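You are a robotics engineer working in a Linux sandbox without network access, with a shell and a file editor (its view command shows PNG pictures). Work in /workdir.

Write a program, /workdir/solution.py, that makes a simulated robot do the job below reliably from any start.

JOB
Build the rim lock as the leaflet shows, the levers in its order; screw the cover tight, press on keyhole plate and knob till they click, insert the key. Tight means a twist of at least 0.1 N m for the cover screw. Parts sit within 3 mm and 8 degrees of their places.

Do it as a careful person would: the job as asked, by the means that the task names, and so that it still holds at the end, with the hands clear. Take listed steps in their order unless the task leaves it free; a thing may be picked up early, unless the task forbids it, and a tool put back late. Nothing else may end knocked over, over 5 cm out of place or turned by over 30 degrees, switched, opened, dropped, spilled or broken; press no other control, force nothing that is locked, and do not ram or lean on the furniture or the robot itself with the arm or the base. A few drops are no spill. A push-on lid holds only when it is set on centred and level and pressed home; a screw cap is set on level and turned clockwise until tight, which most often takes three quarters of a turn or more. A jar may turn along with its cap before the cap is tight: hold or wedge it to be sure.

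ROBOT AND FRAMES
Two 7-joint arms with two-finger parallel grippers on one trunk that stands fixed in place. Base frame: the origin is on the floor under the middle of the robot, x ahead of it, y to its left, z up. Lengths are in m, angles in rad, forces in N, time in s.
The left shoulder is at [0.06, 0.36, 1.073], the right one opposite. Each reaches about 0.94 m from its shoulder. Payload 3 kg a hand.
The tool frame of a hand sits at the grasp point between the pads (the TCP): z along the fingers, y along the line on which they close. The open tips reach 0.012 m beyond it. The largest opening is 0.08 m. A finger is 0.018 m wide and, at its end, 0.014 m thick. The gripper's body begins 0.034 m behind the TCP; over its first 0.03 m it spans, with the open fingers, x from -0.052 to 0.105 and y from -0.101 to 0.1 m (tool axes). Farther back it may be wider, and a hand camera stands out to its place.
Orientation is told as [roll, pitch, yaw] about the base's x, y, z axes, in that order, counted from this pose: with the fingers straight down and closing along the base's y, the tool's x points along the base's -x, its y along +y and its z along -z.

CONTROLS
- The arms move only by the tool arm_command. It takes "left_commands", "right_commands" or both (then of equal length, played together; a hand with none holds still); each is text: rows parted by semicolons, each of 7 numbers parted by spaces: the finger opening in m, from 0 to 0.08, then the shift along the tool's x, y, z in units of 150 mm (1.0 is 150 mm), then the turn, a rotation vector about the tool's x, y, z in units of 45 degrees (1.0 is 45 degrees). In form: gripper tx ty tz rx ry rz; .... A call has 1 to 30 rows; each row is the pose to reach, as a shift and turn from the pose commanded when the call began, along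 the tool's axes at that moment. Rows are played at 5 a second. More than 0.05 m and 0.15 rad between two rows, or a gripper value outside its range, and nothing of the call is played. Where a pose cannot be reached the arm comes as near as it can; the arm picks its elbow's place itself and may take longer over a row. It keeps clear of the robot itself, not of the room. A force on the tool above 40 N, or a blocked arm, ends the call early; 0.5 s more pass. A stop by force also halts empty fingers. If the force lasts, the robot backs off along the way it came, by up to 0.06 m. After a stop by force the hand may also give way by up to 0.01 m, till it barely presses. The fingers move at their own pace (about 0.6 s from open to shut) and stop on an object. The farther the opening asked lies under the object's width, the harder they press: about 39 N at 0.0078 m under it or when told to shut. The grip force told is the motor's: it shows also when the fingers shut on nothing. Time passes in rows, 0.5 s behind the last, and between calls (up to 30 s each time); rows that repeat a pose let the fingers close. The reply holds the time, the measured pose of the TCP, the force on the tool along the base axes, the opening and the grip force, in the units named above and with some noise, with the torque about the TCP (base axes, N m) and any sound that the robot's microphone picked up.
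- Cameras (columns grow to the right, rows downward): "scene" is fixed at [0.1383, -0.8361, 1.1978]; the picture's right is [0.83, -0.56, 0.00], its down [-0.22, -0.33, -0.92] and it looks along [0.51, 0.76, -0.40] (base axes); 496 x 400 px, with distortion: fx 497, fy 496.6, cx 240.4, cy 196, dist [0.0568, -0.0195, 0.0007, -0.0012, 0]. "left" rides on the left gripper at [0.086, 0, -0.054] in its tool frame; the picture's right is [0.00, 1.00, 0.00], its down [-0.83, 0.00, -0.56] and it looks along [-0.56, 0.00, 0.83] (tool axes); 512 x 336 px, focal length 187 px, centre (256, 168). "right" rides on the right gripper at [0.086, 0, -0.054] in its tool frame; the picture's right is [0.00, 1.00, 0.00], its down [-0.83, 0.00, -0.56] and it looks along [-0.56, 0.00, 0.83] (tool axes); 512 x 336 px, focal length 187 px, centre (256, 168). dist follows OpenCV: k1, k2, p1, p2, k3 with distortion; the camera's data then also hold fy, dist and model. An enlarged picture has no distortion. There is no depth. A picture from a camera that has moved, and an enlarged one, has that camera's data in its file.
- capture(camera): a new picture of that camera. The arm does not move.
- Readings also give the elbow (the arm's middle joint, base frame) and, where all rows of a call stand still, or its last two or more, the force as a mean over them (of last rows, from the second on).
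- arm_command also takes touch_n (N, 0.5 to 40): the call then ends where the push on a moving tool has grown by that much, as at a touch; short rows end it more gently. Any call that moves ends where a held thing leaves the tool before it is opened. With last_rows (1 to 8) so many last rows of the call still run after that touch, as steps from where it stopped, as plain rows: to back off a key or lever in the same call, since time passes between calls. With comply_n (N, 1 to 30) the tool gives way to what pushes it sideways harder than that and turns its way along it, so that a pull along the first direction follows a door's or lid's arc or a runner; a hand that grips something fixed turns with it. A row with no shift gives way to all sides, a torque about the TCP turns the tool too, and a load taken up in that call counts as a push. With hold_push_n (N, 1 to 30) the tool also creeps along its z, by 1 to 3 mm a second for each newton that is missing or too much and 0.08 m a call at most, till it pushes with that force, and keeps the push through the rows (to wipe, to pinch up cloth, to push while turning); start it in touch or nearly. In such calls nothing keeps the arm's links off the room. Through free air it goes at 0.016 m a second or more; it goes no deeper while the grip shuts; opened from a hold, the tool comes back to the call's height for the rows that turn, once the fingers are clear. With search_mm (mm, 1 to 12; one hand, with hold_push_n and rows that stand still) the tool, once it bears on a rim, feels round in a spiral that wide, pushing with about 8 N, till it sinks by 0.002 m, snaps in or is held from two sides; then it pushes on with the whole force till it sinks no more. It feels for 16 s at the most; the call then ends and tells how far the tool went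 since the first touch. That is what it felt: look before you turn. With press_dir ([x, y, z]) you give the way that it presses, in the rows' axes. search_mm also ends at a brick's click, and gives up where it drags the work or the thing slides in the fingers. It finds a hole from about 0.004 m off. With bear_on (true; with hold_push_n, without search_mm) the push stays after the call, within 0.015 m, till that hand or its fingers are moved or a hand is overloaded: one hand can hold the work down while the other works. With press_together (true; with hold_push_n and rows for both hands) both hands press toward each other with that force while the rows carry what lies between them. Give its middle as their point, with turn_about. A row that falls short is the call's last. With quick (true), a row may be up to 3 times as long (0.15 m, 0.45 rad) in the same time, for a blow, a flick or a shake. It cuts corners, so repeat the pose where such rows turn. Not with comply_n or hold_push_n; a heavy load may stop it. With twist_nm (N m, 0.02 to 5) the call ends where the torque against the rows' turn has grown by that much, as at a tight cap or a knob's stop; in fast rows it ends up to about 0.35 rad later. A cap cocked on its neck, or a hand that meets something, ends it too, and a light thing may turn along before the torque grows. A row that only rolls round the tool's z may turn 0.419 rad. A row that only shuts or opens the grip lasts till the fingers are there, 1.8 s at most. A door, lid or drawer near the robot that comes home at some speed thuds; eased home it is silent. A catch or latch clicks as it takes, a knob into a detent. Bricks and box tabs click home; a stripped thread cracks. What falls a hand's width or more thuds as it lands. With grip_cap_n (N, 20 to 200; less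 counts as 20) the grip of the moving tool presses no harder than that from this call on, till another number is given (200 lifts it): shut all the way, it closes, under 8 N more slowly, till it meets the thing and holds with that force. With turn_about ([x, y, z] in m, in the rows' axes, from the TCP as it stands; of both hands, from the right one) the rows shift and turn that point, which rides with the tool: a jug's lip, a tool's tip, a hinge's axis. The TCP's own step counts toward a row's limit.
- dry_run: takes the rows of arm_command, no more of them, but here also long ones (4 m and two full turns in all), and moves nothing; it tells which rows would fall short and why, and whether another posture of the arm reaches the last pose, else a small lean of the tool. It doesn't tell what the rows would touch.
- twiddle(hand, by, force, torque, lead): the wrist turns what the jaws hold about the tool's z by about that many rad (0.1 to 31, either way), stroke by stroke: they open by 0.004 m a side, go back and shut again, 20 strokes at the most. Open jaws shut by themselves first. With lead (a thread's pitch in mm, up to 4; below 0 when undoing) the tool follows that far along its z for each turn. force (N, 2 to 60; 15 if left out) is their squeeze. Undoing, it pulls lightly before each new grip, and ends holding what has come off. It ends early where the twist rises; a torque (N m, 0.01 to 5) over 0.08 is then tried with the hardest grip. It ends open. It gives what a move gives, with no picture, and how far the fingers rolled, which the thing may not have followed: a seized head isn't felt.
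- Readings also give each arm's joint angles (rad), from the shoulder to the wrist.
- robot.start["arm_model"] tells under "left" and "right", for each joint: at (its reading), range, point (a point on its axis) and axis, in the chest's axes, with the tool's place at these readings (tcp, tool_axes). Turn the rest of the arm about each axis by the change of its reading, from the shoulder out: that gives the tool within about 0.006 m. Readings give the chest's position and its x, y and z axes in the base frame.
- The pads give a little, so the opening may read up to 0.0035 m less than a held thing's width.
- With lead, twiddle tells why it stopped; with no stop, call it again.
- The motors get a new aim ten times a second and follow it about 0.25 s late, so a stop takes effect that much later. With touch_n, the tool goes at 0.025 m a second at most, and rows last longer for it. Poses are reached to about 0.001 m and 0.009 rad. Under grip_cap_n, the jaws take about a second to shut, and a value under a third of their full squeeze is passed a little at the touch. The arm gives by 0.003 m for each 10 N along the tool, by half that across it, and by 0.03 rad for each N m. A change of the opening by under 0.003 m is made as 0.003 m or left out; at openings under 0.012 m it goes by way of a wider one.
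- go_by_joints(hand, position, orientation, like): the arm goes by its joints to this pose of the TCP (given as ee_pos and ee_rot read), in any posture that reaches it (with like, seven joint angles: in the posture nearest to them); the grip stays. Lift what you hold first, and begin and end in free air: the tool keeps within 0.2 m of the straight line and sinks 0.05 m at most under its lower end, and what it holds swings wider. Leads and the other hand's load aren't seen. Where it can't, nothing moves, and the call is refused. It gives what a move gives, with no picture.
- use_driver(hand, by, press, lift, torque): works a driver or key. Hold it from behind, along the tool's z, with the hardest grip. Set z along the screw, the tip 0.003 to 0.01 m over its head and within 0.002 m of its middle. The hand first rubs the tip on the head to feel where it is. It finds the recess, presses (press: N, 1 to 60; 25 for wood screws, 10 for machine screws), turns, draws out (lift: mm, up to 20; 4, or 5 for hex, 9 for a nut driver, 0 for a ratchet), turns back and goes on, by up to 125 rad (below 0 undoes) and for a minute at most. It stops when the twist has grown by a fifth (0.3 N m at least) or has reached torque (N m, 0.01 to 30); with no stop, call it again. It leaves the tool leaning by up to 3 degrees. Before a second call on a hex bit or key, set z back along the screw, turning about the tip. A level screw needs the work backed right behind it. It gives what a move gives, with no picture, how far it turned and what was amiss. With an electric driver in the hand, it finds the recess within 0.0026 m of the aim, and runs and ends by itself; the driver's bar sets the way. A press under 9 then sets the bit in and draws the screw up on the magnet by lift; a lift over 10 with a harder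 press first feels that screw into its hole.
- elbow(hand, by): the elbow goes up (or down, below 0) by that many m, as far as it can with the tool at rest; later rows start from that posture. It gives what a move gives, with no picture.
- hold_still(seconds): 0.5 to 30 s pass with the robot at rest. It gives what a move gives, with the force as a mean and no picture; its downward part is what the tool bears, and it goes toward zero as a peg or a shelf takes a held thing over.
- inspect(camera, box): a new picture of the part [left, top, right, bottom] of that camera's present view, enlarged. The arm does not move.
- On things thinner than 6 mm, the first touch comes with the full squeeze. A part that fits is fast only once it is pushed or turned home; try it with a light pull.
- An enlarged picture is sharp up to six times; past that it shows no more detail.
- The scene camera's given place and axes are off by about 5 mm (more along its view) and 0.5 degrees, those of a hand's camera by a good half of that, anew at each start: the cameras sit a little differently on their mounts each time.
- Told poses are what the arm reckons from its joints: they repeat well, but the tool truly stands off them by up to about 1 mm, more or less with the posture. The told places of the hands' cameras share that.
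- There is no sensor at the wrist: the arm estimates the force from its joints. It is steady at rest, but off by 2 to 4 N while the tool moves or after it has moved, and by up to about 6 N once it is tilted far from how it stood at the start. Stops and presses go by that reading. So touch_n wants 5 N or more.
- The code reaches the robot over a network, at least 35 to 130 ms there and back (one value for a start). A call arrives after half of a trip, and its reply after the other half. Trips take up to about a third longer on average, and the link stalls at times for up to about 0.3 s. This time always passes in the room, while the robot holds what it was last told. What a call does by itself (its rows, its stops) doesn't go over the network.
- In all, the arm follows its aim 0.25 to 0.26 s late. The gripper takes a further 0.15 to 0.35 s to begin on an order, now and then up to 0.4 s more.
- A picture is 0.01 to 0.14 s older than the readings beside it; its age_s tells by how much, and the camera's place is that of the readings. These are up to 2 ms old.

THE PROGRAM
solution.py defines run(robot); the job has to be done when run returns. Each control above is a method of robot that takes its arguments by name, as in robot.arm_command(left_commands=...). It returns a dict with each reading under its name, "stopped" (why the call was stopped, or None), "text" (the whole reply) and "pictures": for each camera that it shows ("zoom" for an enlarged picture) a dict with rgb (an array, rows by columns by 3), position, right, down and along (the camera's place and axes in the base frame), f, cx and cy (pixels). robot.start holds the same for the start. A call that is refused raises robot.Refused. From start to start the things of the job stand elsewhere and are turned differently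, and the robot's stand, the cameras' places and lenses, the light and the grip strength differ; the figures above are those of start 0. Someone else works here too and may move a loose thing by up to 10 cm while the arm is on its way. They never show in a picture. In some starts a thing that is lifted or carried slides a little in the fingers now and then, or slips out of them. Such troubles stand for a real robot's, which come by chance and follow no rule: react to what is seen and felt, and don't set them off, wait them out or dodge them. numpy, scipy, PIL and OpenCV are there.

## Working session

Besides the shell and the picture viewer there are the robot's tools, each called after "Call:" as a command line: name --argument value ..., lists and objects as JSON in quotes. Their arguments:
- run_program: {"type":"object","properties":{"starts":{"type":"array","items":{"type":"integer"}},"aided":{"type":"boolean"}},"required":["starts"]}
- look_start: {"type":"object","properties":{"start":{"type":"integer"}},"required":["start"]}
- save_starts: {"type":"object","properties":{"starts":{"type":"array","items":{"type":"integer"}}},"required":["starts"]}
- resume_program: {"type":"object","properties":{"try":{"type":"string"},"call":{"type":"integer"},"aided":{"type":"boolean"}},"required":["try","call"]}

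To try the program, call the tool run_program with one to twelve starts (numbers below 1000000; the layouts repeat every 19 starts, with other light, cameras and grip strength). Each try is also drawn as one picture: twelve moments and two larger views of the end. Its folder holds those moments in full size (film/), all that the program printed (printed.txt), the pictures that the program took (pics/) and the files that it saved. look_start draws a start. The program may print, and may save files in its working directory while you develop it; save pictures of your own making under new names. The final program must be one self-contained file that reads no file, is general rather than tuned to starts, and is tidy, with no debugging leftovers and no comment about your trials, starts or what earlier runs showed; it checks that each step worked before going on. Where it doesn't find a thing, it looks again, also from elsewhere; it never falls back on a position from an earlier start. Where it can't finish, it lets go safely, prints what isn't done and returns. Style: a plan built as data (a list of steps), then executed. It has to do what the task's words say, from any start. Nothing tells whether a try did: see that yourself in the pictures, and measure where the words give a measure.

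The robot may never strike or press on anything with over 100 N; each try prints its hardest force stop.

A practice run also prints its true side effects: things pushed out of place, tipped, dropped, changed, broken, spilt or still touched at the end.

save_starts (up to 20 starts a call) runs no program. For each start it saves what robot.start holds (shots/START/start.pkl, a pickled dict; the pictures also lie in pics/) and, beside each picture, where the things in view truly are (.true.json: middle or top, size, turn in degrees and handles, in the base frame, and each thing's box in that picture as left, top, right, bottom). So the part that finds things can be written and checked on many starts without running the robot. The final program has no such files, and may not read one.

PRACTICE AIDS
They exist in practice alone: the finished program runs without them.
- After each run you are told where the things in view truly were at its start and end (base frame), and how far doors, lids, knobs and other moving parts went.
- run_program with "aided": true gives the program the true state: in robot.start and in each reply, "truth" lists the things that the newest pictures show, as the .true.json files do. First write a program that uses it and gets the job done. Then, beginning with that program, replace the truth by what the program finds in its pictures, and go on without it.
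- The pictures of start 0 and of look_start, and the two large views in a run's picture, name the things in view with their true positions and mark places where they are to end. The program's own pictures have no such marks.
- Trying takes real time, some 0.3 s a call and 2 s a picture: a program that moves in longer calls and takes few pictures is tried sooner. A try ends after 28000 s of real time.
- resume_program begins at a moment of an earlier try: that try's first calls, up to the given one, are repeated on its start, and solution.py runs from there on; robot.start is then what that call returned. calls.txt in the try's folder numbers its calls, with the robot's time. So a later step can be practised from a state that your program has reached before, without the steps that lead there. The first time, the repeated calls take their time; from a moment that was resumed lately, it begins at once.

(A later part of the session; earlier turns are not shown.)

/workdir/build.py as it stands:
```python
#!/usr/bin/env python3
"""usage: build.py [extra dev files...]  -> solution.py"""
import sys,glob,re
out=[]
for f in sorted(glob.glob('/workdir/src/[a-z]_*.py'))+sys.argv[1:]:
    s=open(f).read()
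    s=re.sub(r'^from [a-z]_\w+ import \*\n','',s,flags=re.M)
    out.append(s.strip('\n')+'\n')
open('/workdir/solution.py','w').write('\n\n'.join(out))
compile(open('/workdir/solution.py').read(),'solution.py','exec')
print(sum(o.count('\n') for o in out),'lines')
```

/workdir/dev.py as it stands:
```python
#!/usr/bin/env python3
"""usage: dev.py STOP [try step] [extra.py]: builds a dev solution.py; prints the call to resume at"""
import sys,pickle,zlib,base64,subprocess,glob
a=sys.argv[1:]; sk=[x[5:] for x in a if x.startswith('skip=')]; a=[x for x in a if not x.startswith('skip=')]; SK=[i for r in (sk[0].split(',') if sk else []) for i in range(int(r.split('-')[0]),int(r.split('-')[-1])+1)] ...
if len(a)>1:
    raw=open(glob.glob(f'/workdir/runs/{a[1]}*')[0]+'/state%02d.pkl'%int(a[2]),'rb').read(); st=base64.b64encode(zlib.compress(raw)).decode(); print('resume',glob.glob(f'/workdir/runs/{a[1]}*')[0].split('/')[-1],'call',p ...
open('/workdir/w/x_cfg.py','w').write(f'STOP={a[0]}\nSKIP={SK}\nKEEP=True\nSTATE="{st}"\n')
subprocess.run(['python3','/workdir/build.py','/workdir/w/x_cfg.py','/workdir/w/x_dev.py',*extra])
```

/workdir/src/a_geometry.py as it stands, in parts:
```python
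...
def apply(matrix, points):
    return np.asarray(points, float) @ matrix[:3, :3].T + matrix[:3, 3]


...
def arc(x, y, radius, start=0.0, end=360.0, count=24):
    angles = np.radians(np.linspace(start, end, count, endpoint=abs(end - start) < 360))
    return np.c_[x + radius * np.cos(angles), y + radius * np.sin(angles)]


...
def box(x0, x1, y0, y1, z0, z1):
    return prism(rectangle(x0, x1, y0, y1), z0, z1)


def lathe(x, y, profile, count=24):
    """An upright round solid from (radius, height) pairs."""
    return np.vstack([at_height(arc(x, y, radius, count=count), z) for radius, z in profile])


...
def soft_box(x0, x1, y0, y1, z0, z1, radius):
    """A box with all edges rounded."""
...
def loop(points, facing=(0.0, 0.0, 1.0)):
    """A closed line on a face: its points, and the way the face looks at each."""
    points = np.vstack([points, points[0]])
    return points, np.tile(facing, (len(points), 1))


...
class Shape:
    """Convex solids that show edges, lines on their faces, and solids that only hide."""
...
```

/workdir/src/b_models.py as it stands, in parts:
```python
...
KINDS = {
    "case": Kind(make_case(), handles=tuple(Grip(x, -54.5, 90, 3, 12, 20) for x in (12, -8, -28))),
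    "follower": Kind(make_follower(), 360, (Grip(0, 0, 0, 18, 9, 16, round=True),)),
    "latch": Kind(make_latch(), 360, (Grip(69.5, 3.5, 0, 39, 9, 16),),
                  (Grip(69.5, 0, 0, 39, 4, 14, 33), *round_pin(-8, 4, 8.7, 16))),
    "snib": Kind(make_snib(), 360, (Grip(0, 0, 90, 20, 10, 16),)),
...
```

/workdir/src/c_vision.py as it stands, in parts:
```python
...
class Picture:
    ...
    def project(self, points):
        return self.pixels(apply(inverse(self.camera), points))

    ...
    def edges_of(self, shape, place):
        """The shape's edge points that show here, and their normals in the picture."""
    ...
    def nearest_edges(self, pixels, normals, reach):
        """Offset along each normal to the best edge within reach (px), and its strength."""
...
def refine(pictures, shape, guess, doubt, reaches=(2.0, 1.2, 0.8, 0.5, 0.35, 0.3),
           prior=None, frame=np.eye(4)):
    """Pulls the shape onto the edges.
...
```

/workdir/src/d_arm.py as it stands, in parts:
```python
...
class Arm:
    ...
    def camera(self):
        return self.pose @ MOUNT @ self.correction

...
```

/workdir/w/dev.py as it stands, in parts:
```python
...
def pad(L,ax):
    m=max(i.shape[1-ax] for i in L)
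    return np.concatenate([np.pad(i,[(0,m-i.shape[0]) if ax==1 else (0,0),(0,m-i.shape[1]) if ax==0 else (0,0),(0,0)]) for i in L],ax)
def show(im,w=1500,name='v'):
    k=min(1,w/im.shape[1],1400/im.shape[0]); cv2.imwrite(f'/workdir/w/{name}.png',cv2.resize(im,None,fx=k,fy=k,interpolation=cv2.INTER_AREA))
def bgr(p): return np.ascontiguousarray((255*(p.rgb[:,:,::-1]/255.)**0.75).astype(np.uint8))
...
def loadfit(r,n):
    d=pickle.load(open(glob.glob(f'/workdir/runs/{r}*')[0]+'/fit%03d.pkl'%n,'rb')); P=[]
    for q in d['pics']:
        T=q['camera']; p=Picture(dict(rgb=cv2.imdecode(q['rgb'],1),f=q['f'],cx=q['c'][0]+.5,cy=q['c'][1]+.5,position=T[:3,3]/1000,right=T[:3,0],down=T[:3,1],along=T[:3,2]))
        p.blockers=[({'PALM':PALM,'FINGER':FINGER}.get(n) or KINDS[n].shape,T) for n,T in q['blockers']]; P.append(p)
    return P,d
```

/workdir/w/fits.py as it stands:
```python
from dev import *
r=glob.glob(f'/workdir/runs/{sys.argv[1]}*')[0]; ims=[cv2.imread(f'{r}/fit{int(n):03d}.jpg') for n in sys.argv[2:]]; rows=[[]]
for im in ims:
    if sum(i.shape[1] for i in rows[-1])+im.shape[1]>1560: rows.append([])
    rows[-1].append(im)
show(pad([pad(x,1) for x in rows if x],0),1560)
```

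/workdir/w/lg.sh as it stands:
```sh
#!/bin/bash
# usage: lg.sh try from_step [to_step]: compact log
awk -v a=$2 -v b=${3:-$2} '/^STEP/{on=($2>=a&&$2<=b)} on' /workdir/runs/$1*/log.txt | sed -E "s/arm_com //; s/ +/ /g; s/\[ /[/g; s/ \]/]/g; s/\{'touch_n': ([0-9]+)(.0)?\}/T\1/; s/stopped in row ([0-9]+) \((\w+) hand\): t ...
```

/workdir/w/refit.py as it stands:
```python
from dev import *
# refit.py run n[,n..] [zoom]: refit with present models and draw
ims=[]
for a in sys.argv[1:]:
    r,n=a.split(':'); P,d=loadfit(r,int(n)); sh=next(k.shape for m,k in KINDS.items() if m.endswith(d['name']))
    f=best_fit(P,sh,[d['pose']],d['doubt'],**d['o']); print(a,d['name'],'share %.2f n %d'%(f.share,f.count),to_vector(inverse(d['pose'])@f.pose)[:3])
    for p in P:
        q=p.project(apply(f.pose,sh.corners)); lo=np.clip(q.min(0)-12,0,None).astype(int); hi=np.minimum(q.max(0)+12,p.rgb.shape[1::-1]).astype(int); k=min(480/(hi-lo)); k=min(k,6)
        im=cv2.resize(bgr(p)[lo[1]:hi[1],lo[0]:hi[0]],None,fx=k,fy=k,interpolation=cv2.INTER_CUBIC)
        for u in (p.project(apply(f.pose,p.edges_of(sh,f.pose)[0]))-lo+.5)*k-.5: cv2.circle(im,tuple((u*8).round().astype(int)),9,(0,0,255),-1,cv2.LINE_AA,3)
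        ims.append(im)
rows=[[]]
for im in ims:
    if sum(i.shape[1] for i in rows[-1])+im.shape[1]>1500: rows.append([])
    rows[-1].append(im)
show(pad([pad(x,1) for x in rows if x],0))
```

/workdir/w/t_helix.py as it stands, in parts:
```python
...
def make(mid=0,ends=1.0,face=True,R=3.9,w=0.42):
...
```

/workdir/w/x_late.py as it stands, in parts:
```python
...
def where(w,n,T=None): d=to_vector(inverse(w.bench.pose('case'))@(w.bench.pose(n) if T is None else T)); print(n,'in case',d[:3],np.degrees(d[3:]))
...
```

Call:
resume_program --try "021_start0" --call 138

```text
start 0: the program crashed; ended at 383 s after 131 calls; force stops 0; side effects: rl knob is still touched; picture: runs/027_start0/film.png
truly, at the start (base frame, m): rim lock case middle [0.783, -0.074, 0.758], turned -69.0 degrees; dead bolt middle [0.858, 0.135, 0.75], turned -96.0 degrees; red lever middle [0.678, 0.149, 0.757], turned -101.0 degrees; yellow lever middle [0.755, 0.239, 0.757], turned -101.0 degrees; green lever middle [0.621, 0.16, 0.757], turned -101.0 degrees; blue lever middle [0.698, 0.251, 0.757], turned -101.0 degrees; white lever middle [0.735, 0.137, 0.757], turned -101.0 degrees; bevelled latch middle [0.845, 0.304, 0.749], turned -95.0 degrees; brass follower middle [0.657, 0.389, 0.75], turned -71.0 degrees; latch spring middle [0.83, -0.258, 0.759], turned -92.0 degrees; copper link middle [0.785, -0.282, 0.758], turned -92.0 degrees; snib slide middle [0.828, -0.314, 0.758], turned -92.0 degrees; black lock cover middle [0.698, -0.454, 0.746], turned -82.0 degrees; square spindle middle [0.664, -0.242, 0.773], turned -92.0 degrees; brass rose middle [0.646, 0.261, 0.752], turned -101.0 degrees; long door key middle [0.664, -0.315, 0.786],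 turned -92.0 degrees
truly, at the end (base frame, m): rim lock case middle [0.74, -0.091, 0.758], turned -69.0 degrees; dead bolt middle [0.858, 0.135, 0.75], turned -96.0 degrees; red lever middle [0.678, 0.149, 0.757], turned -101.0 degrees; yellow lever middle [0.755, 0.239, 0.757], turned -101.0 degrees; green lever middle [0.621, 0.16, 0.757], turned -101.0 degrees; blue lever middle [0.698, 0.251, 0.757], turned -101.0 degrees; white lever middle [0.735, 0.137, 0.757], turned -101.0 degrees; bevelled latch middle [0.845, 0.304, 0.749], turned -95.0 degrees; latch spring middle [0.829, -0.258, 0.759], turned -92.0 degrees; copper link middle [0.784, -0.283, 0.758], turned -92.0 degrees; snib slide middle [0.827, -0.314, 0.758], turned -92.0 degrees; black lock cover middle [0.74, -0.091, 0.773], turned -69.0 degrees; square spindle middle [0.758, -0.031, 0.771], turned -69.0 degrees; brass rose middle [0.758, -0.03, 0.773], turned -129.0 degrees; long door key middle [0.706, -0.114, 0.781], turned -69.0 degrees; cover screw middle [0.603, -0.241, 0.756], turned -92.0 degrees
 the tool changed by as much as was asked; the commanded pose now lies on the row's line, as far along as the tool got"]
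True
spindle in case [-49.56  36.62   5.3 ] [-0.09  0.05  0.82]
keyhole plate in case [ 10.01 -37.79  28.16] [-0.25  0.1  -0.15]
   ["stopped in row 7 (right hand): the force on the tool changed by as much as was asked; the commanded pose now lies on the row's line, as far along as the tool got"]
keyhole plate in case [ 10.78 -41.88  27.97] [0.38 0.11 0.54]
   ['the right tool went since the first touch: [-0.0037, -0.0022, 0.0003]', 'stopped in row 3 (right hand): it sank and bears again, or is held from two sides; the commanded pose is now the measured one']
keyhole plate in case [ 11.19 -41.88  26.57] [0.61 0.11 0.65]
   ['heard: snap']
True
keyhole plate in case [ 10.06 -38.15  27.03] [-0.05 -0.12 -0.01]
rose in case [-49.35  38.31  27.58] [-0.23 -0.12 30.04]
   ["stopped in row 19 (right hand): the force on the tool changed by as much as was asked; the commanded pose now lies on the row's line, as far along as the tool got"]
rose in case [-49.15  39.41  27.78] [-0.23 -0.12 29.93]
   ["stopped in row 5 (right hand): the force on the tool changed by as much as was asked; the commanded pose now lies on the row's line, as far along as the tool got"]
True
rose in case [-49.52  38.    27.75] [-0.06 -0.03 30.11]
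key in case [ 10.36 -38.27   2.37] [ 0.12 -0.27  0.03]
   []
key in case [ 10.23 -38.33   2.46] [-0.11 -0.1   0.14]
   ["stopped in row 4 (right hand): the force on the tool changed by as much as was asked; the commanded pose now lies on the row's line, as far along as the tool got"]
False
key in case [ 10.23 -38.33   2.46] [-0.11 -0.1   0.14]
Traceback (most recent call last):
  File "solution.py", line 1638, in run
    if 'after' in globals(): after(w)
                             ~~~~~^^^
  File "solution.py", line 1649, in after
    w.travel(a,lifted(w.aim_for(name),seat.entry+4)); w.watch(w.target_of(name)[:3,3]); w.line_up(name); home=w.aim_for(name)
                                                                                        ~~~~~~~~~^^^^^^
  File "solution.py", line 1508, in line_up
    raise Setback(f"the {name} is not in the hand as it was")
<run_path>.Setback: the knob is not in the hand as it was
```

```bash
cd /workdir && head -8 runs/027_start0/printed.txt | cut -c1-250; w/lg.sh 027 18 22 | grep -vE "view_lock| l r| r r3 p" | cut -c1-150; cd w; python3 fits.py 027 $(grep -E "line_up|in_lock|check" ../runs/027_start0/log.txt | grep -E "key |knob" | sed -E 's/ *fit([0-9]+).*/\1/')
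```

```text
REPLAY OFF [ 0.37 -0.04 -4.9 ]
spindle in case [-49.73  38.02   5.27] [-0.19  0.13  0.  ]
   ["stopped in row 17 (right hand): the force on the tool changed by as much as was asked; the commanded pose now lies on the row's line, as far along as the tool got"]
spindle in case [-49.7   38.2    5.26] [-0.14  0.01  0.01]
   ["stopped in row 4 (right hand): the force on the tool changed by as much as was asked; the commanded pose now lies on the row's line, as far along as the tool got"]
True
spindle in case [-49.56  36.62   5.3 ] [-0.09  0.05  0.82]
keyhole plate in case [ 10.01 -37.79  28.16] [-0.25  0.1  -0.15]
STEP 18
 #140 r r20 p=[664.1 -242.1 826.7] w=15.4 F=[-0.7 0.4 0.2] 
 #141 r r2 p=[664.1 -242.2 826.5] w=15.4 F=[-0.7 0.5 0.2] 
 #142 r r1 p=[664.1 -242.1 826.5] w=29.4 F=[-0.7 0.4 0.2] 
 fit1 check spindle p=[664.32 -242.12 748.21] yaw -90.8 tilt 0.1 share 0.93 n 54 d0=[0.17 0.34 0.08] [0.04 0.08 -2.3]
 #145 r r9 T7 p=[663.9 -242.9 796.6] w=19.6 F=[0.1 0.6 1.1] 
 #146 r r1 p=[663.9 -242.9 796.5] w=7.3 F=[0.2 0.7 1.2] 
 #147 r r12 p=[761.3 -29. 822.7] w=7.3 F=[0.6 -1.4 -1.] 
 fit4 line_up spindle p=[762.12 -29.01 775.82] yaw -69.3 tilt 2.7 share 0.61 n 73 d0=[0.57 0.56 1.09] [2.74 -0.24 0.06]
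 fit5 in_lock follower p=[760.03 -31.42 745.59] yaw -69.5 tilt 0.2 share 0.00 n 0 d0=[0. 0. 0.] [-0. -0. -0.]
 #159 r r18 T7 p=[763.4 -28.5 794.6] w=7.3 F=[1.2 0.3 0.8] TOUCH@17
 #160 r r6 T7 p=[763.5 -28.4 794.6] w=7.3 F=[0.9 0.3 1.3] TOUCH@4
 #161 r r1 p=[762.8 -29.2 794.4] w=10.1 F=[0.8 1.4 0.7] 
 #162 r r5 p=[762.9 -29.4 824.3] w=10.1 F=[0.3 0.7 -1.] 
 fit8 in_lock spindle p=[760.85 -29.44 747.82] yaw -68.5 tilt 0.2 share 0.55 n 71 d0=[0.19 -0.01 0.04] [0.04 0.04 -1.42]
 #167 hold_st r r1 {'seconds': 0.5} p=[762.9 -29.4 824.2] w=10.1 F=[0.3 0.8 -0.9] 
STEP 19
 #169 r r20 p=[738.6 -253.1 824.4] w=10.1 F=[-0.3 1.1 -0.5] 
 #170 r r8 p=[732.2 -315.7 799.6] w=10.1 F=[-0.8 1.8 0.2] 
 #171 r r1 p=[732.2 -315.6 799.6] w=30.1 F=[-0.8 1.9 0.1] 
 fit9 check plate p=[733.23 -313.25 756.66] yaw -91.8 tilt 0.1 share 0.99 n 219 d0=[0. -0.01 0.43] [-0.14 0.01 0.03]
 #174 r r9 T7 p=[732.6 -313.6 770.1] w=30.1 F=[-0.5 0. 0.9] 
 #175 r r1 p=[732.6 -313.7 769.3] w=26.6 F=[-0.7 -0.4 0.6] 
 #176 r r12 p=[711.1 -112.3 791.] w=26.6 F=[-0.1 -1.1 0.4] 
 fit12 line_up plate p=[710.42 -111.57 777.74] yaw -69.8 tilt 1.3 share 0.87 n 233 d0=[-0.64 -0.87 -0.26] [-1.3 0.13 -0.29]
 fit13 in_lock cover p=[742.35 -87.94 766.32] yaw -69.6 tilt 0.3 share 0.60 n 167 d0=[0.05 -0.04 0.01] [-0.02 -0.01 -0.06]
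 #184 r r7 T7 p=[710.9 -111.3 783.6] w=26.6 F=[0.3 -0.6 0.9] TOUCH@7
 #185 r r3 {'hold_push_n': 10, 'search_mm': 2} p=[707.2 -113.5 783.4] w=26.6 F=[0.1 -0.7 1.8] the right tool went since the first touch: [-0.0037, -0.
 #186 r r6 T30 p=[707.3 -113.9 782.] w=26.6 F=[-3.4 -0.9 15.] heard: snap
 #187 r r1 p=[707.1 -114. 781.8] w=28.7 F=[0.9 0.4 0.9] 
 #188 r r5 p=[706.8 -114.3 805.4] w=28.7 F=[0.8 0.4 0.8] 
 fit16 in_lock plate p=[707.68 -112.33 769.51] yaw -69.0 tilt 0.2 share 0.96 n 343 d0=[0.03 1.15 0.45] [-0.66 -0.23 -0.66]
 #193 hold_st r r1 {'seconds': 0.5} p=[706.7 -114.1 805.3] w=28.7 F=[0.8 0.3 0.8] 
STEP 20
 #194 r r20 p=[663.5 -223.1 928.8] w=28.7 F=[0.2 0.9 0.] 
 #195 r r18 p=[620.1 -331.9 929.4] w=28.7 F=[0.1 0.9 0.7] 
 fit17 check rose p=[645.74 261.07 748.25] yaw 0.2 tilt 0.2 share 0.97 n 151 d0=[-0.42 0.27 0.26] [-0.04 -0.17 0.33]
 #207 r r18 p=[669.5 49.9 783.3] w=28.7 F=[0.2 -0.8 -1.3] 
 #208 r r1 p=[669.7 49.7 783.7] w=45.5 F=[1.1 -0.6 0.1] 
 fit18 check rose p=[671.84 51.35 740.82] yaw 30.0 tilt 0.4 share 0.95 n 188 d0=[0.19 0.03 -0.13] [-0.02 -0.07 -0.16]
 #211 r r9 T7 p=[671.9 50.3 753.6] w=45.5 F=[-1.2 -0.5 0.3] 
 #212 r r1 p=[671.9 50.3 753.7] w=31.8 F=[-1. -0.7 0.5] 
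 #213 r r9 p=[756.2 -31. 813.] w=31.5 F=[0.6 -1.1 -0.1] 
 fit21 line_up rose p=[756.62 -30.88 798.39] yaw -38.5 tilt 0.3 share 0.77 n 177 d0=[0.6 -0.1 -1.99] [0.26 -0.15 0.18]
 fit22 in_lock spindle p=[758.65 -31.15 747.72] yaw -64.8 tilt 0.1 share 0.72 n 29 d0=[0.23 -0.03 0.] [0.15 0.01 1.15]
 #224 r r19 T7 p=[758.4 -30.5 784.6] w=31.5 F=[-1.5 0. 1.4] TOUCH@19
 #225 r r6 T7 p=[759.5 -30.3 784.8] w=31.5 F=[-0.3 -0.6 0.9] TOUCH@5
 #226 r r1 p=[758.1 -30.4 784.4] w=33.3 F=[-0.5 -0.7 0.4] 
 #227 r r5 p=[758.3 -30.6 814.5] w=33.3 F=[-0.5 -0.3 -1.3] 
 fit25 in_lock rose p=[758.43 -30.34 770.18] yaw -38.9 tilt 0.0 share 0.63 n 205 d0=[0.14 -0.08 -0.03] [0.19 0.04 0.19]
 #232 hold_st r r1 {'seconds': 0.5} p=[758.3 -30.5 814.4] w=33.3 F=[-0.5 -0.2 -1.3] 
STEP 21
 #234 r r14 p=[661.7 -313.7 843.5] w=33.3 F=[-0.3 1.5 1.2] 
 #235 r r1 p=[661.7 -313.7 843.6] w=30.4 F=[-0.4 1.4 1.2] 
 fit26 check key p=[665.75 -314.47 748.51] yaw -91.7 tilt 3.0 share 0.93 n 82 d0=[-0.16 0.29 -0.16] [0.01 0.21 0.15]
 #238 r r9 T7 p=[661.2 -315.6 813.3] w=16.4 F=[-0.4 0.3 1.4] 
 #239 r r1 p=[661.3 -315.3 813.3] w=3.8 F=[0.2 0.9 1.9] 
 #240 r r11 p=[707.2 -114. 845.2] w=3.8 F=[-0.8 -0.2 -0.8] 
 fit29 line_up key p=[709.16 -113.34 781.48] yaw -68.7 tilt 0.4 share 0.63 n 187 d0=[0.66 1.54 2.06] [0.26 -0.06 0.26]
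 fit30 in_lock plate p=[708.68 -113.32 769.66] yaw -69.0 tilt 0.1 share 0.90 n 224 d0=[-0.06 0.06 0.12] [0.04 -0.01 -0.06]
 #248 r r20 T7 p=[706.9 -114. 808.6] w=3.8 F=[-0.1 -0.9 3.2] 
 #249 r r6 T7 p=[707.1 -114. 808.7] w=3.8 F=[-1. 0.3 0.4] TOUCH@4
 #250 r r1 p=[707. -114.1 808.6] w=5.9 F=[-1.2 1.5 0.1] 
 #251 r r5 p=[706.7 -114.5 839.1] w=5.9 F=[0.2 0.4 -0.2] 
 fit33 in_lock key p=[706.59 -114.24 744.9] yaw -68.9 tilt 0.3 share 0.39 n 101 d0=[0.52 -0.1 0.03] [-0. -0.13 -1.53]
 #256 hold_st r r1 {'seconds': 0.5} p=[706.7 -114.6 839.] w=5.9 F=[0.2 0.4 -0.2] 
STEP 22
 #258 r r9 p=[731.5 -251. 811.6] w=5.9 F=[-0.5 0.5 0.6] 
 #259 r r1 p=[731.4 -251. 811.6] w=58.1 F=[-0.6 0.5 0.6] 
 fit34 check knob p=[731.9 -250.86 747.96] yaw -95.5 tilt 0.1 share 0.64 n 54 d0=[0.32 0.29 -0.55] [-0.06 -0.02 -3.7]
 #262 r r9 T7 p=[731.6 -251.7 780.5] w=58.1 F=[1.1 1.5 2.] 
 #263 r r1 p=[731.6 -251.7 780.7] w=44.4 F=[1.3 2.1 1.9] 
 #264 r r12 p=[758.5 -32.2 833.7] w=44.4 F=[-0.9 0.2 -1.2] 
 fit37 line_up knob p=[758.78 -31.58 801.36] yaw -69.3 tilt 0.5 share 0.45 n 67 d0=[0.34 0.21 0.81] [0.14 -0.15 -0.05]
```

View /workdir/w/v.png

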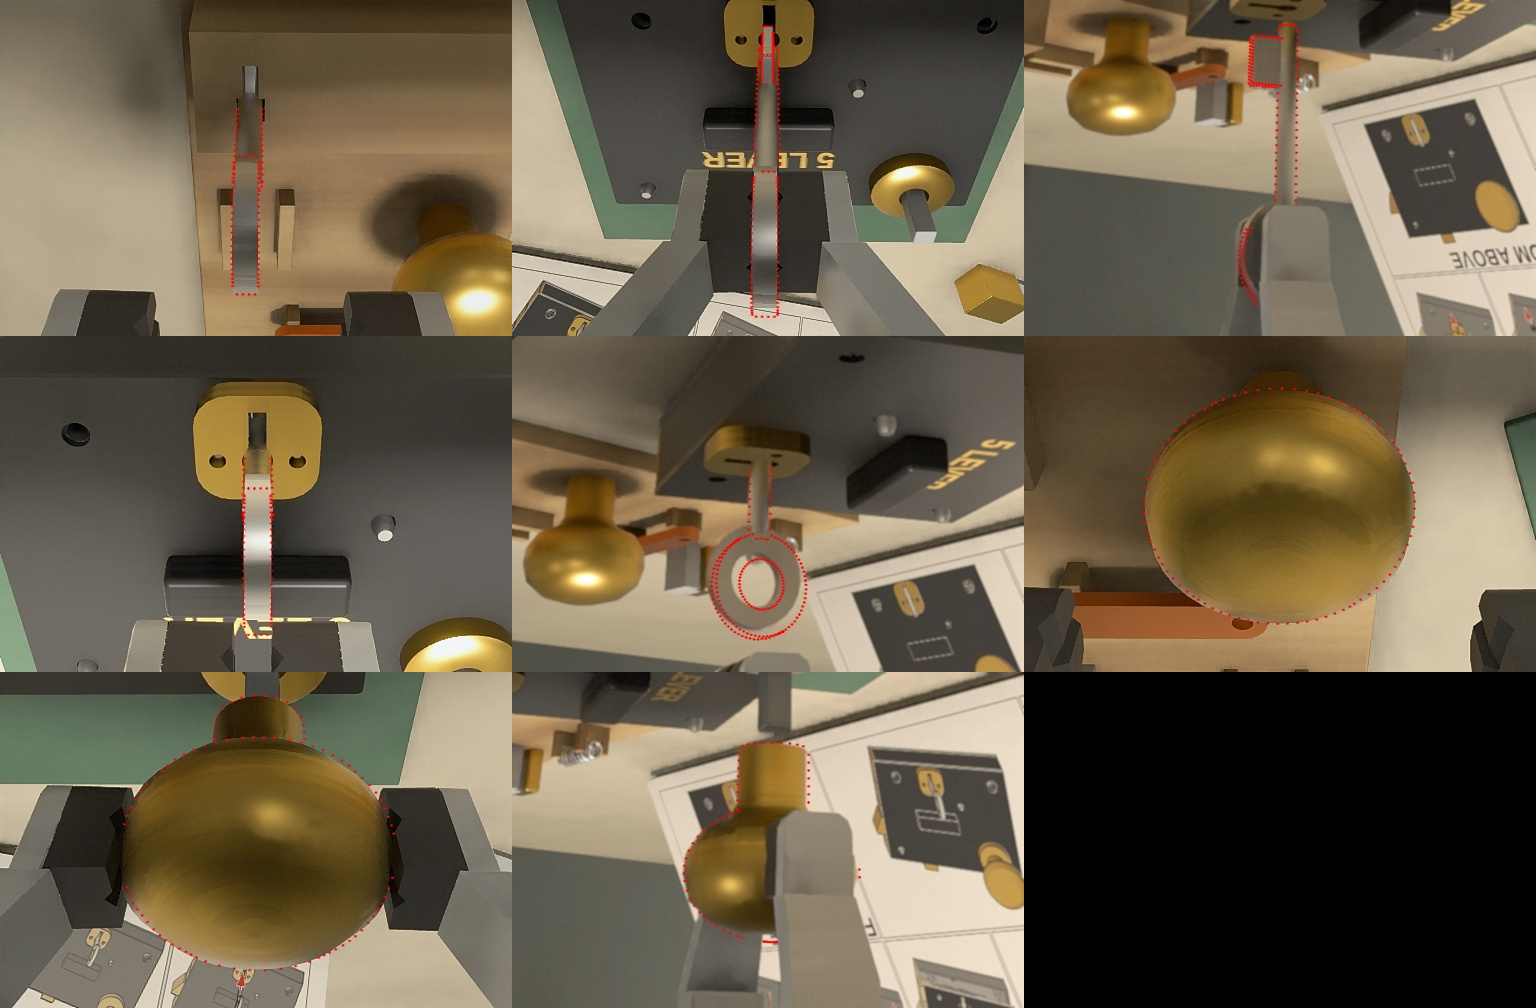

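```bash
cd /workdir
cd w; python3 refit.py 027:1 027:4 027:8 027:22 027:21 027:25
```

```text
027:1 spindle share 0.93 n 54 [ 0.02 -0.    0.04]
027:4 spindle share 0.64 n 75 [ 0.02  0.06 -0.13]
027:8 spindle share 0.55 n 71 [0.07 0.01 0.04]
027:22 spindle share 0.75 n 30 [0.02 0.08 0.  ]
027:21 rose share 0.75 n 170 [ 0.09  0.23 -0.21]
027:25 rose share 0.62 n 203 [-0.    0.03 -0.02]
```

View /workdir/w/v.png

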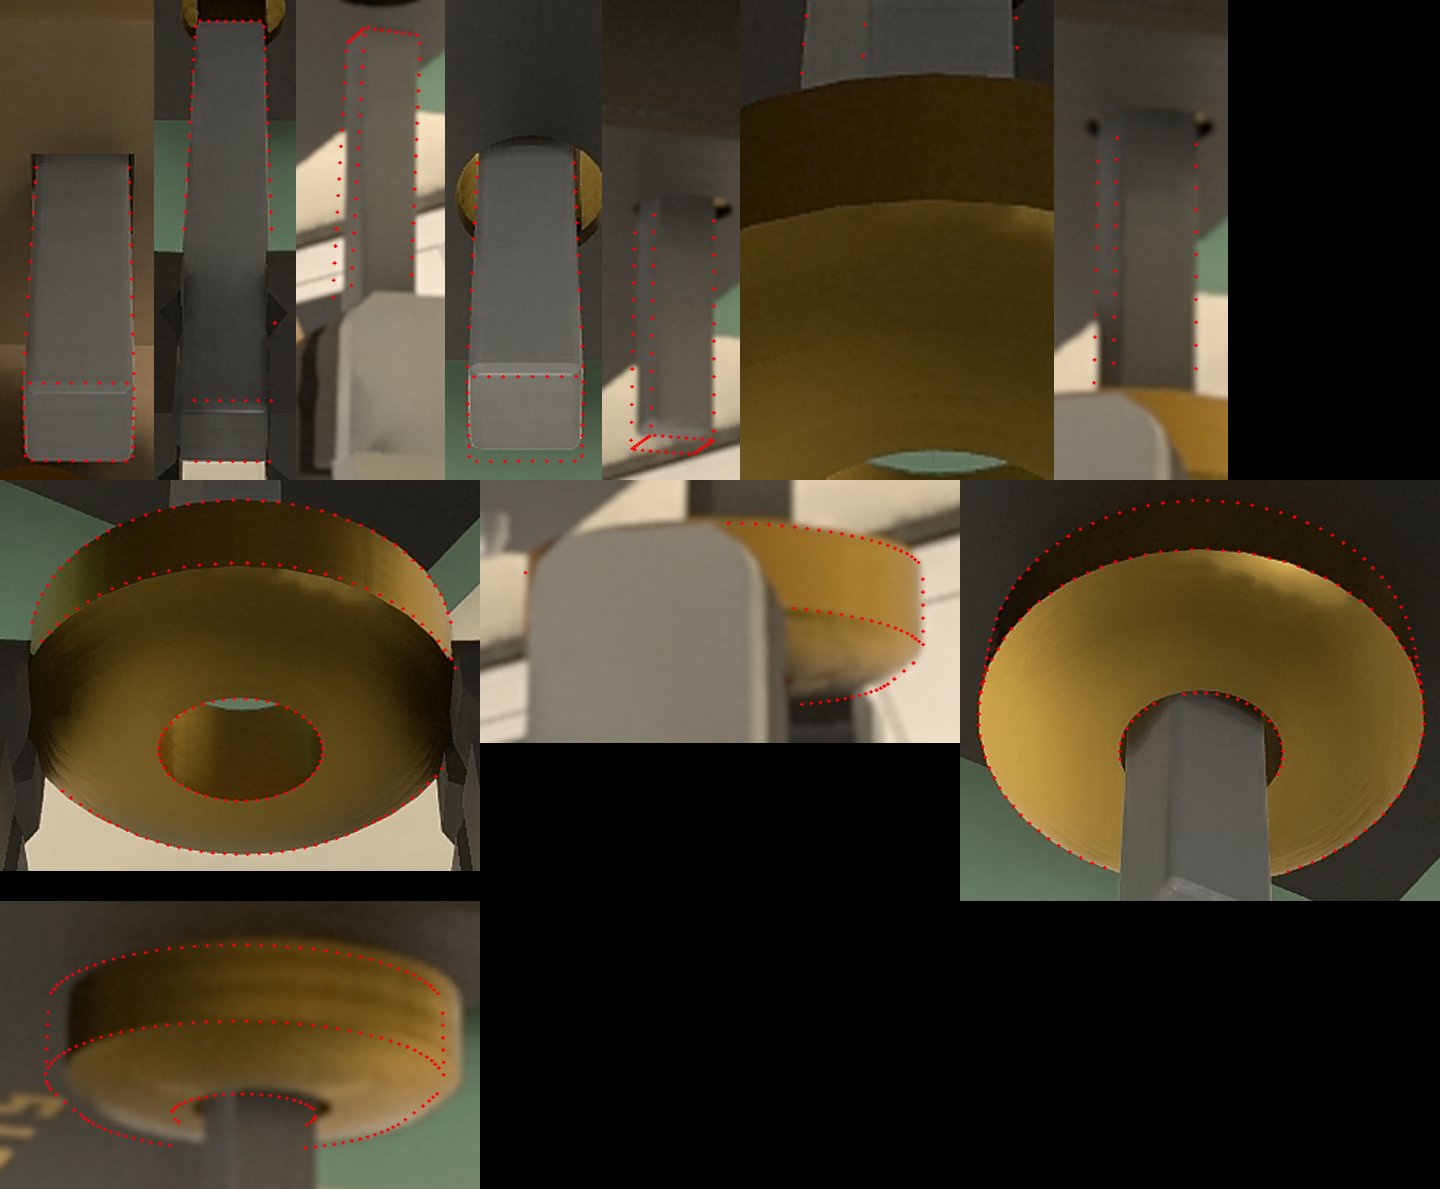

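```bash
cd /workdir/w; grep view_lock ../runs/027_start0/log.txt | cut -c1-140 | tail -12; cat > big.py <<'E'
from dev import *
# big.py run:n:pic ... : 2x overlays, inliers green
ims=[]
for a in sys.argv[1:]:
    r,n,i=a.split(':'); P,d=loadfit(r,int(n)); sh=next(k.shape for m,k in KINDS.items() if m.endswith(d['name'])); p=P[int(i)]; T=d['pose']; k=2.9
    im=cv2.resize(bgr(p),None,fx=k,fy=k,interpolation=cv2.INTER_CUBIC); pts,nr=p.edges_of(sh,T); q=p.project(apply(T,pts)); o,s=p.nearest_edges(q,nr,1.5)
    for u,g in zip((q+.5)*k-.5,(s>0)&(abs(o)<1)): cv2.circle(im,tuple((u*8).round().astype(int)),10,(0,255,0) if g else (0,0,255),-1,cv2.LINE_AA,3)
    v=np.clip(q[:,1]*k,0,None); ims.append(im[max(int(v.min())-60,0):int(v.max())+30])
show(pad(ims,0))
E
python3 big.py 027:24:0 027:20:0
```

```text
  fit14 view_lock cover p=[739.6  -89.33 766.44] yaw -69.0 tilt 0.1 share 0.74 n 218 d0=[0.28 0.3  0.12] [-0.3   0.02 -0.19]
  fit15 view_lock cover p=[739.23 -89.88 766.11] yaw -69.2 tilt 0.2 share 0.58 n 317 d0=[ 0.6   0.04 -0.33] [-0.15  0.05 -0.18]
  fit19 view_lock cover p=[740.56 -90.4  766.43] yaw -69.1 tilt 0.1 share 0.78 n 187 d0=[-0.28 -0.21 -0.01] [ 0.08 -0.04 -0.06]
  fit20 view_lock cover p=[739.02 -89.83 766.13] yaw -69.4 tilt 0.2 share 0.64 n 249 d0=[ 0.18  0.29 -0.3 ] [-0.21  0.1  -0.29]
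  fit23 view_lock cover p=[740.64 -90.28 766.42] yaw -69.1 tilt 0.2 share 0.75 n 170 d0=[-0.08  0.12 -0.01] [ 0.07 -0.01  0.04]
  fit24 view_lock cover p=[738.26 -89.89 766.19] yaw -68.4 tilt 0.2 share 0.61 n 221 d0=[ 0.26  0.02 -0.23] [-0.03  0.14 -0.08]
  fit27 view_lock cover p=[740.57 -90.41 766.51] yaw -69.0 tilt 0.1 share 0.92 n 439 d0=[ 0.09 -0.11  0.09] [-0.08  0.03  0.03]
  fit28 view_lock cover p=[739.79 -90.13 765.99] yaw -69.2 tilt 0.2 share 0.59 n 273 d0=[ 1.17  2.06 -0.53] [-0.22  0.08 -0.15]
  fit31 view_lock cover p=[740.56 -90.52 766.41] yaw -69.1 tilt 0.1 share 0.88 n 345 d0=[ 0.1  -0.05 -0.11] [-0.02 -0.   -0.04]
  fit32 view_lock cover p=[739.78 -90.14 766.07] yaw -69.2 tilt 0.2 share 0.56 n 331 d0=[ 0.4   0.35 -0.33] [-0.19  0.08 -0.13]
  fit35 view_lock cover p=[740.34 -90.61 766.49] yaw -69.1 tilt 0.1 share 0.88 n 254 d0=[0.23 0.34 0.08] [ 0.06  0.02 -0.  ]
  fit36 view_lock cover p=[739.07 -89.39 766.32] yaw -69.4 tilt 0.2 share 0.61 n 169 d0=[ 1.06  0.9  -0.17] [-0.21  0.1  -1.1 ]
```

View /workdir/w/v.png

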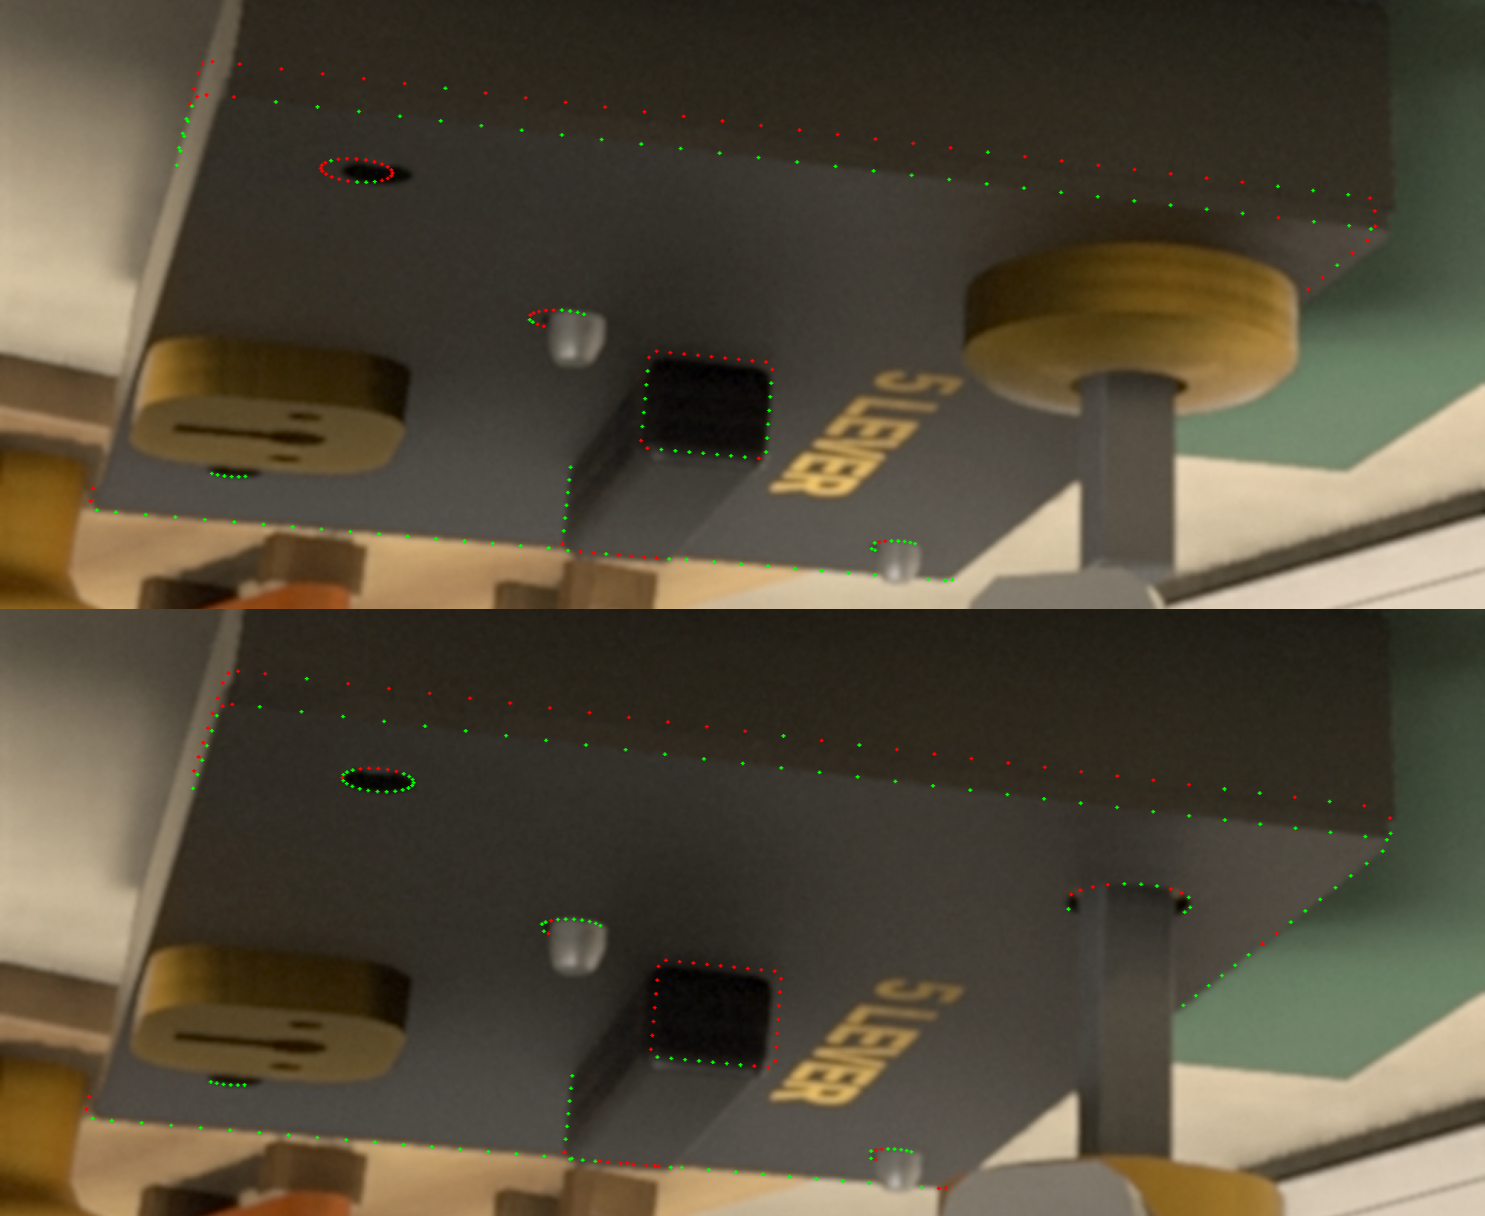

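```bash
cd /workdir/w; cat > tune.py <<'E'
from dev import *
def score(P,sh,T):
    a=[]
    for p in P:
        pts,nr=p.edges_of(sh,T)
        if len(pts):
            w=apply(T,pts); sc=p.focal/np.linalg.norm(w-p.camera[:3,3],axis=1); o,s=p.nearest_edges(p.project(w),nr,max(1.5,.6*np.median(sc))); a.append((s*np.exp(-(o/np.maximum(1,.2*sc))**2/2)).mean())
    return np.mean(a)
def tune(make,x,st,obs,rounds=3,doubt=None):
    D=[loadfit(a.split(':')[0],int(a.split(':')[1])) for a in obs]; x=np.array(x,float); st=np.array(st,float)
    D=[([P[int(c)] for c in a.split(':')[2]] if a.count(':')>1 else P,d) for (P,d),a in zip(D,obs)]
    def ev(x,G,re=(.7,.4,.3)):
        sh=make(*x); H=[refine(P,sh,T,doubt or d['doubt'],reaches=re,**d['o']).pose for (P,d),T in zip(D,G)]
        return np.mean([score(P,sh,T) for (P,d),T in zip(D,H)]),H
    G=[d['pose'] for P,d in D]
    for k in range(3): best,G=ev(x,G,(2.5,1.5,1,.7,.4))
    print(x,best)
    for it in range(rounds):
        for i in np.flatnonzero(st):
            for sg in(1,-1):
                for _ in range(8):
                    y=x.copy(); y[i]+=sg*st[i]; s,g=ev(y,G)
                    if s>best+1e-3: best,G,x=s,g,y
                    else: break
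        st/=1.6; print(x,round(best,3),flush=True)
    sh=make(*x); ims=[]
    for (P,d),T in zip(D,G):
        print('  moved',(T-d['pose'])[:3,3],'z %.1f share %.2f'%(T[2,3],refine(P,sh,T,doubt or d['doubt'],**d['o']).share))
        for p in P:
            q=p.project(apply(T,sh.corners)); lo=np.clip(q.min(0)-12,0,None).astype(int); hi=np.minimum(q.max(0)+12,p.rgb.shape[1::-1]).astype(int); k=min(min(460/(hi-lo)),6)
            im=cv2.resize(bgr(p)[lo[1]:hi[1],lo[0]:hi[0]],None,fx=k,fy=k,interpolation=cv2.INTER_CUBIC)
            for u in (p.project(apply(T,p.edges_of(sh,T)[0]))-lo+.5)*k-.5: cv2.circle(im,tuple((u*8).round().astype(int)),8,(0,0,255),-1,cv2.LINE_AA,3)
            ims.append(im)
    return ims
def sheet(ims):
    rows=[[]]
    for im in ims:
        if sum(i.shape[1] for i in rows[-1])+im.shape[1]>1500: rows.append([])
        rows[-1].append(im)
    show(pad([pad(x,1) for x in rows if x],0))
E
cat > t1.py <<'E'
from tune import *
def key(c,R,r,t,sr,b0,b1,by,bt):
    def standing(o,x): return np.c_[np.full(len(o),x),o]
    bow=np.vstack([standing(arc(0,c,R),x) for x in(-t,t)])
    return Shape([lathe(0,0,[(sr,0),(sr,52)],16),bow,box(-bt,bt,-by,-2,b0,b1)],[loop(standing(arc(0,c,r),t*s),(s,0.,0.)) for s in(-1,1)])
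def knob(R,c,h,rn,e):
    a=np.radians([-70,-55,-40,-27,-13,0,13,27,40,55,70,85])
    return Shape([lathe(0,0,[(rn,0),(rn,18)]),lathe(0,0,zip(R*np.cos(a)**e,c+h*np.sin(a)),32)],spacing=2.)
ims=tune(key,[63,13,6.4,2.25,3,6,20,12,1.5],[.4,.3,.3,.2,.15,.4,.4,.3,.2],['027:26','027:29','027:33'],doubt=[1.5,1.5,2,1,1,1])
ims+=tune(knob,[23.2,30,15.5,9.7,1],[.3,.4,.4,.3,.1],['027:34','027:37'],doubt=[1.5,1.5,1,.3,.3,.3]); sheet(ims)
E
python3 t1.py
```

```text
[63.   13.    6.4   2.25  3.    6.   20.   12.    1.5 ] 0.6610327763633413
[63.   13.    6.4   2.25  2.85  6.8  20.   11.7   1.5 ] 0.675
[63.25 13.    6.4   2.25  2.85  6.8  20.   11.7   1.5 ] 0.679
[63.09 13.    6.28  2.25  2.85  6.8  20.   11.7   1.5 ] 0.682
  moved [ 0.71  0.27 -0.43] z 748.1 share 0.92
  moved [-0.24 -0.12 -1.21] z 780.3 share 0.72
  moved [-1.2  -0.62 -1.77] z 743.1 share 0.70
[23.2 30.  15.5  9.7  1. ] 0.5087133551507115
[22.9 29.6 15.5  9.4  1. ] 0.532
[22.9  29.85 15.5   9.4   1.  ] 0.549
[22.9  29.85 15.5   9.4   1.04] 0.552
  moved [-0.68  0.05  0.72] z 748.7 share 0.80
  moved [-0.09 -0.33  0.3 ] z 801.7 share 0.63
```

View /workdir/w/v.png

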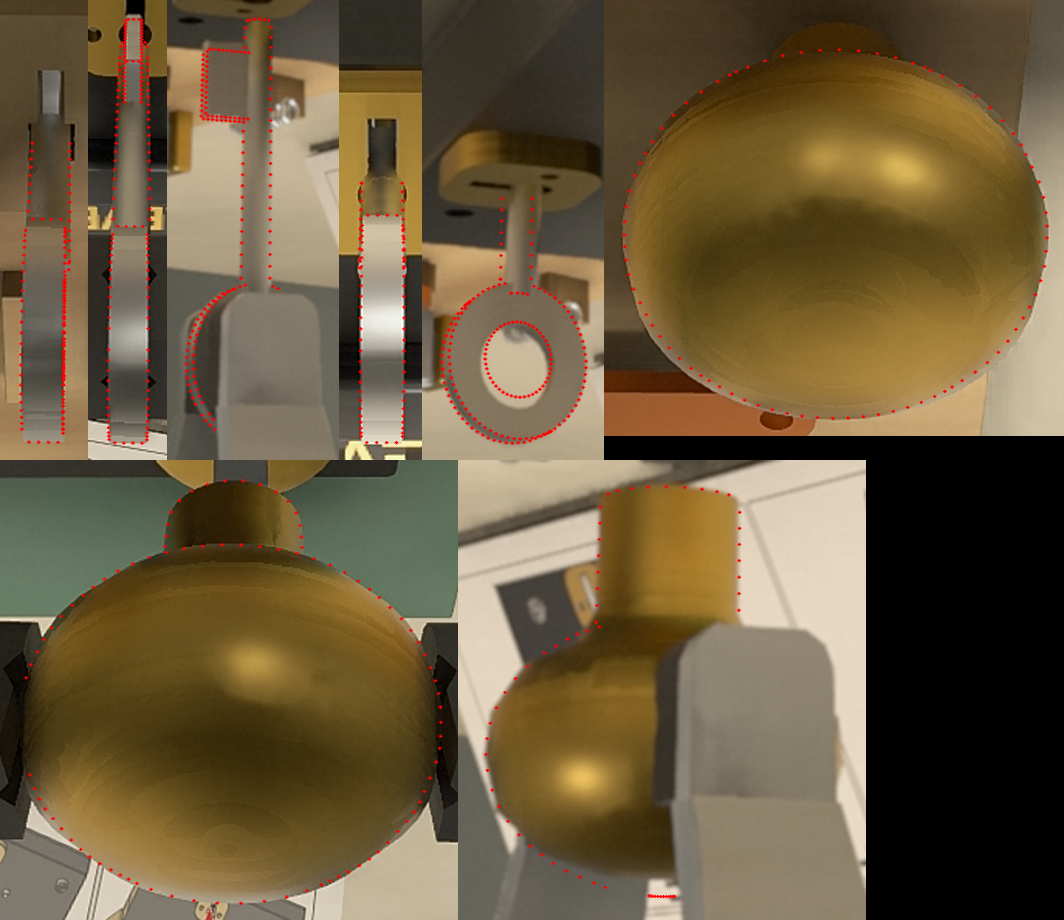

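```bash
cd /workdir/w; cat > t1.py <<'E'
from tune import *
def key(c,R,r,t,sr,b0,b1,by,bt,hc):
    def standing(o,x): return np.c_[np.full(len(o),x),o]
    bow=np.vstack([standing(arc(0,c,R),x) for x in(-t,t)])
    return Shape([lathe(0,0,[(sr,0),(sr,52)],16),bow,box(-bt,bt,-by,-2,b0,b1)],[loop(standing(arc(0,hc,r),t*s),(s,0.,0.)) for s in(-1,1)])
def knob(R,c,h,rn,h2,e):
    a=np.radians([-70,-55,-40,-27,-13,0,13,27,40,55,70,85])
    return Shape([lathe(0,0,[(rn,0),(rn,18)]),lathe(0,0,zip(R*np.cos(a)**e,c+np.where(a>0,h2,h)*np.sin(a)),32)],spacing=2.)
def spindle(w,c,L): return Shape([soft_box(-w,w,-w,w,0,L,c)] if c>0.05 else [box(-w,w,-w,w,0,L)])
ims=tune(key,[63,13,6.4,2.25,2.85,5,20,11.7,1.5,64.3],[.4,.3,.3,.2,.15,.4,.4,.3,.2,.4],['027:26','027:29','027:33'],doubt=[1.5,1.5,2,1,1,1])
ims+=tune(knob,[23,29.5,14.5,9.5,13.5,1],[.3,.5,.5,.3,.5,.1],['027:34','027:37'],rounds=4,doubt=[1.5,1.5,1,.3,.3,.3])
ims+=tune(spindle,[4,.5,50],[.1,.2,.3],['027:1','027:4','027:8'],doubt=[1.5,1.5,1.5,.3,.3,1]); sheet(ims)
E
python3 t1.py
```

```text
[63.   13.    6.4   2.25  2.85  5.   20.   11.7   1.5  64.3 ] 0.6837477835837465
[63.   13.    7.    2.25  2.85  5.   19.6  11.7   1.5  63.9 ] 0.708
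[62.75 13.    7.    2.25  2.85  5.   19.6  11.7   1.5  63.9 ] 0.71
[62.75 13.    7.    2.25  2.85  5.   19.6  11.7   1.5  63.9 ] 0.71
  moved [ 0.68  0.27 -0.05] z 748.5 share 0.91
  moved [-0.26 -0.12 -0.98] z 780.5 share 0.76
  moved [-1.14 -0.64 -1.47] z 743.4 share 0.80
[23.  29.5 14.5  9.5 13.5  1. ] 0.4641345202350846
[23.  29.5 14.5  9.5 13.5  0.8] 0.496
[22.81 29.81 13.88  9.31 13.5   0.8 ] 0.55
[22.81 29.81 13.88  9.31 13.5   0.8 ] 0.55
[22.81 29.81 13.88  9.31 13.5   0.8 ] 0.55
  moved [-0.84  0.1   1.23] z 749.2 share 0.71
  moved [-0.36 -0.31  0.31] z 801.7 share 0.62
[ 4.   0.5 50. ] 0.6615195317841468
[ 4.   0.5 50.3] 0.666
[ 4.    0.62 50.49] 0.674
[ 4.    0.62 50.25] 0.681
  moved [-0.07  0.03  0.2 ] z 748.4 share 0.95
  moved [-0.06 -0.03 -0.23] z 775.6 share 0.73
  moved [ 0.26 -0.03 -1.39] z 746.4 share 0.80
```

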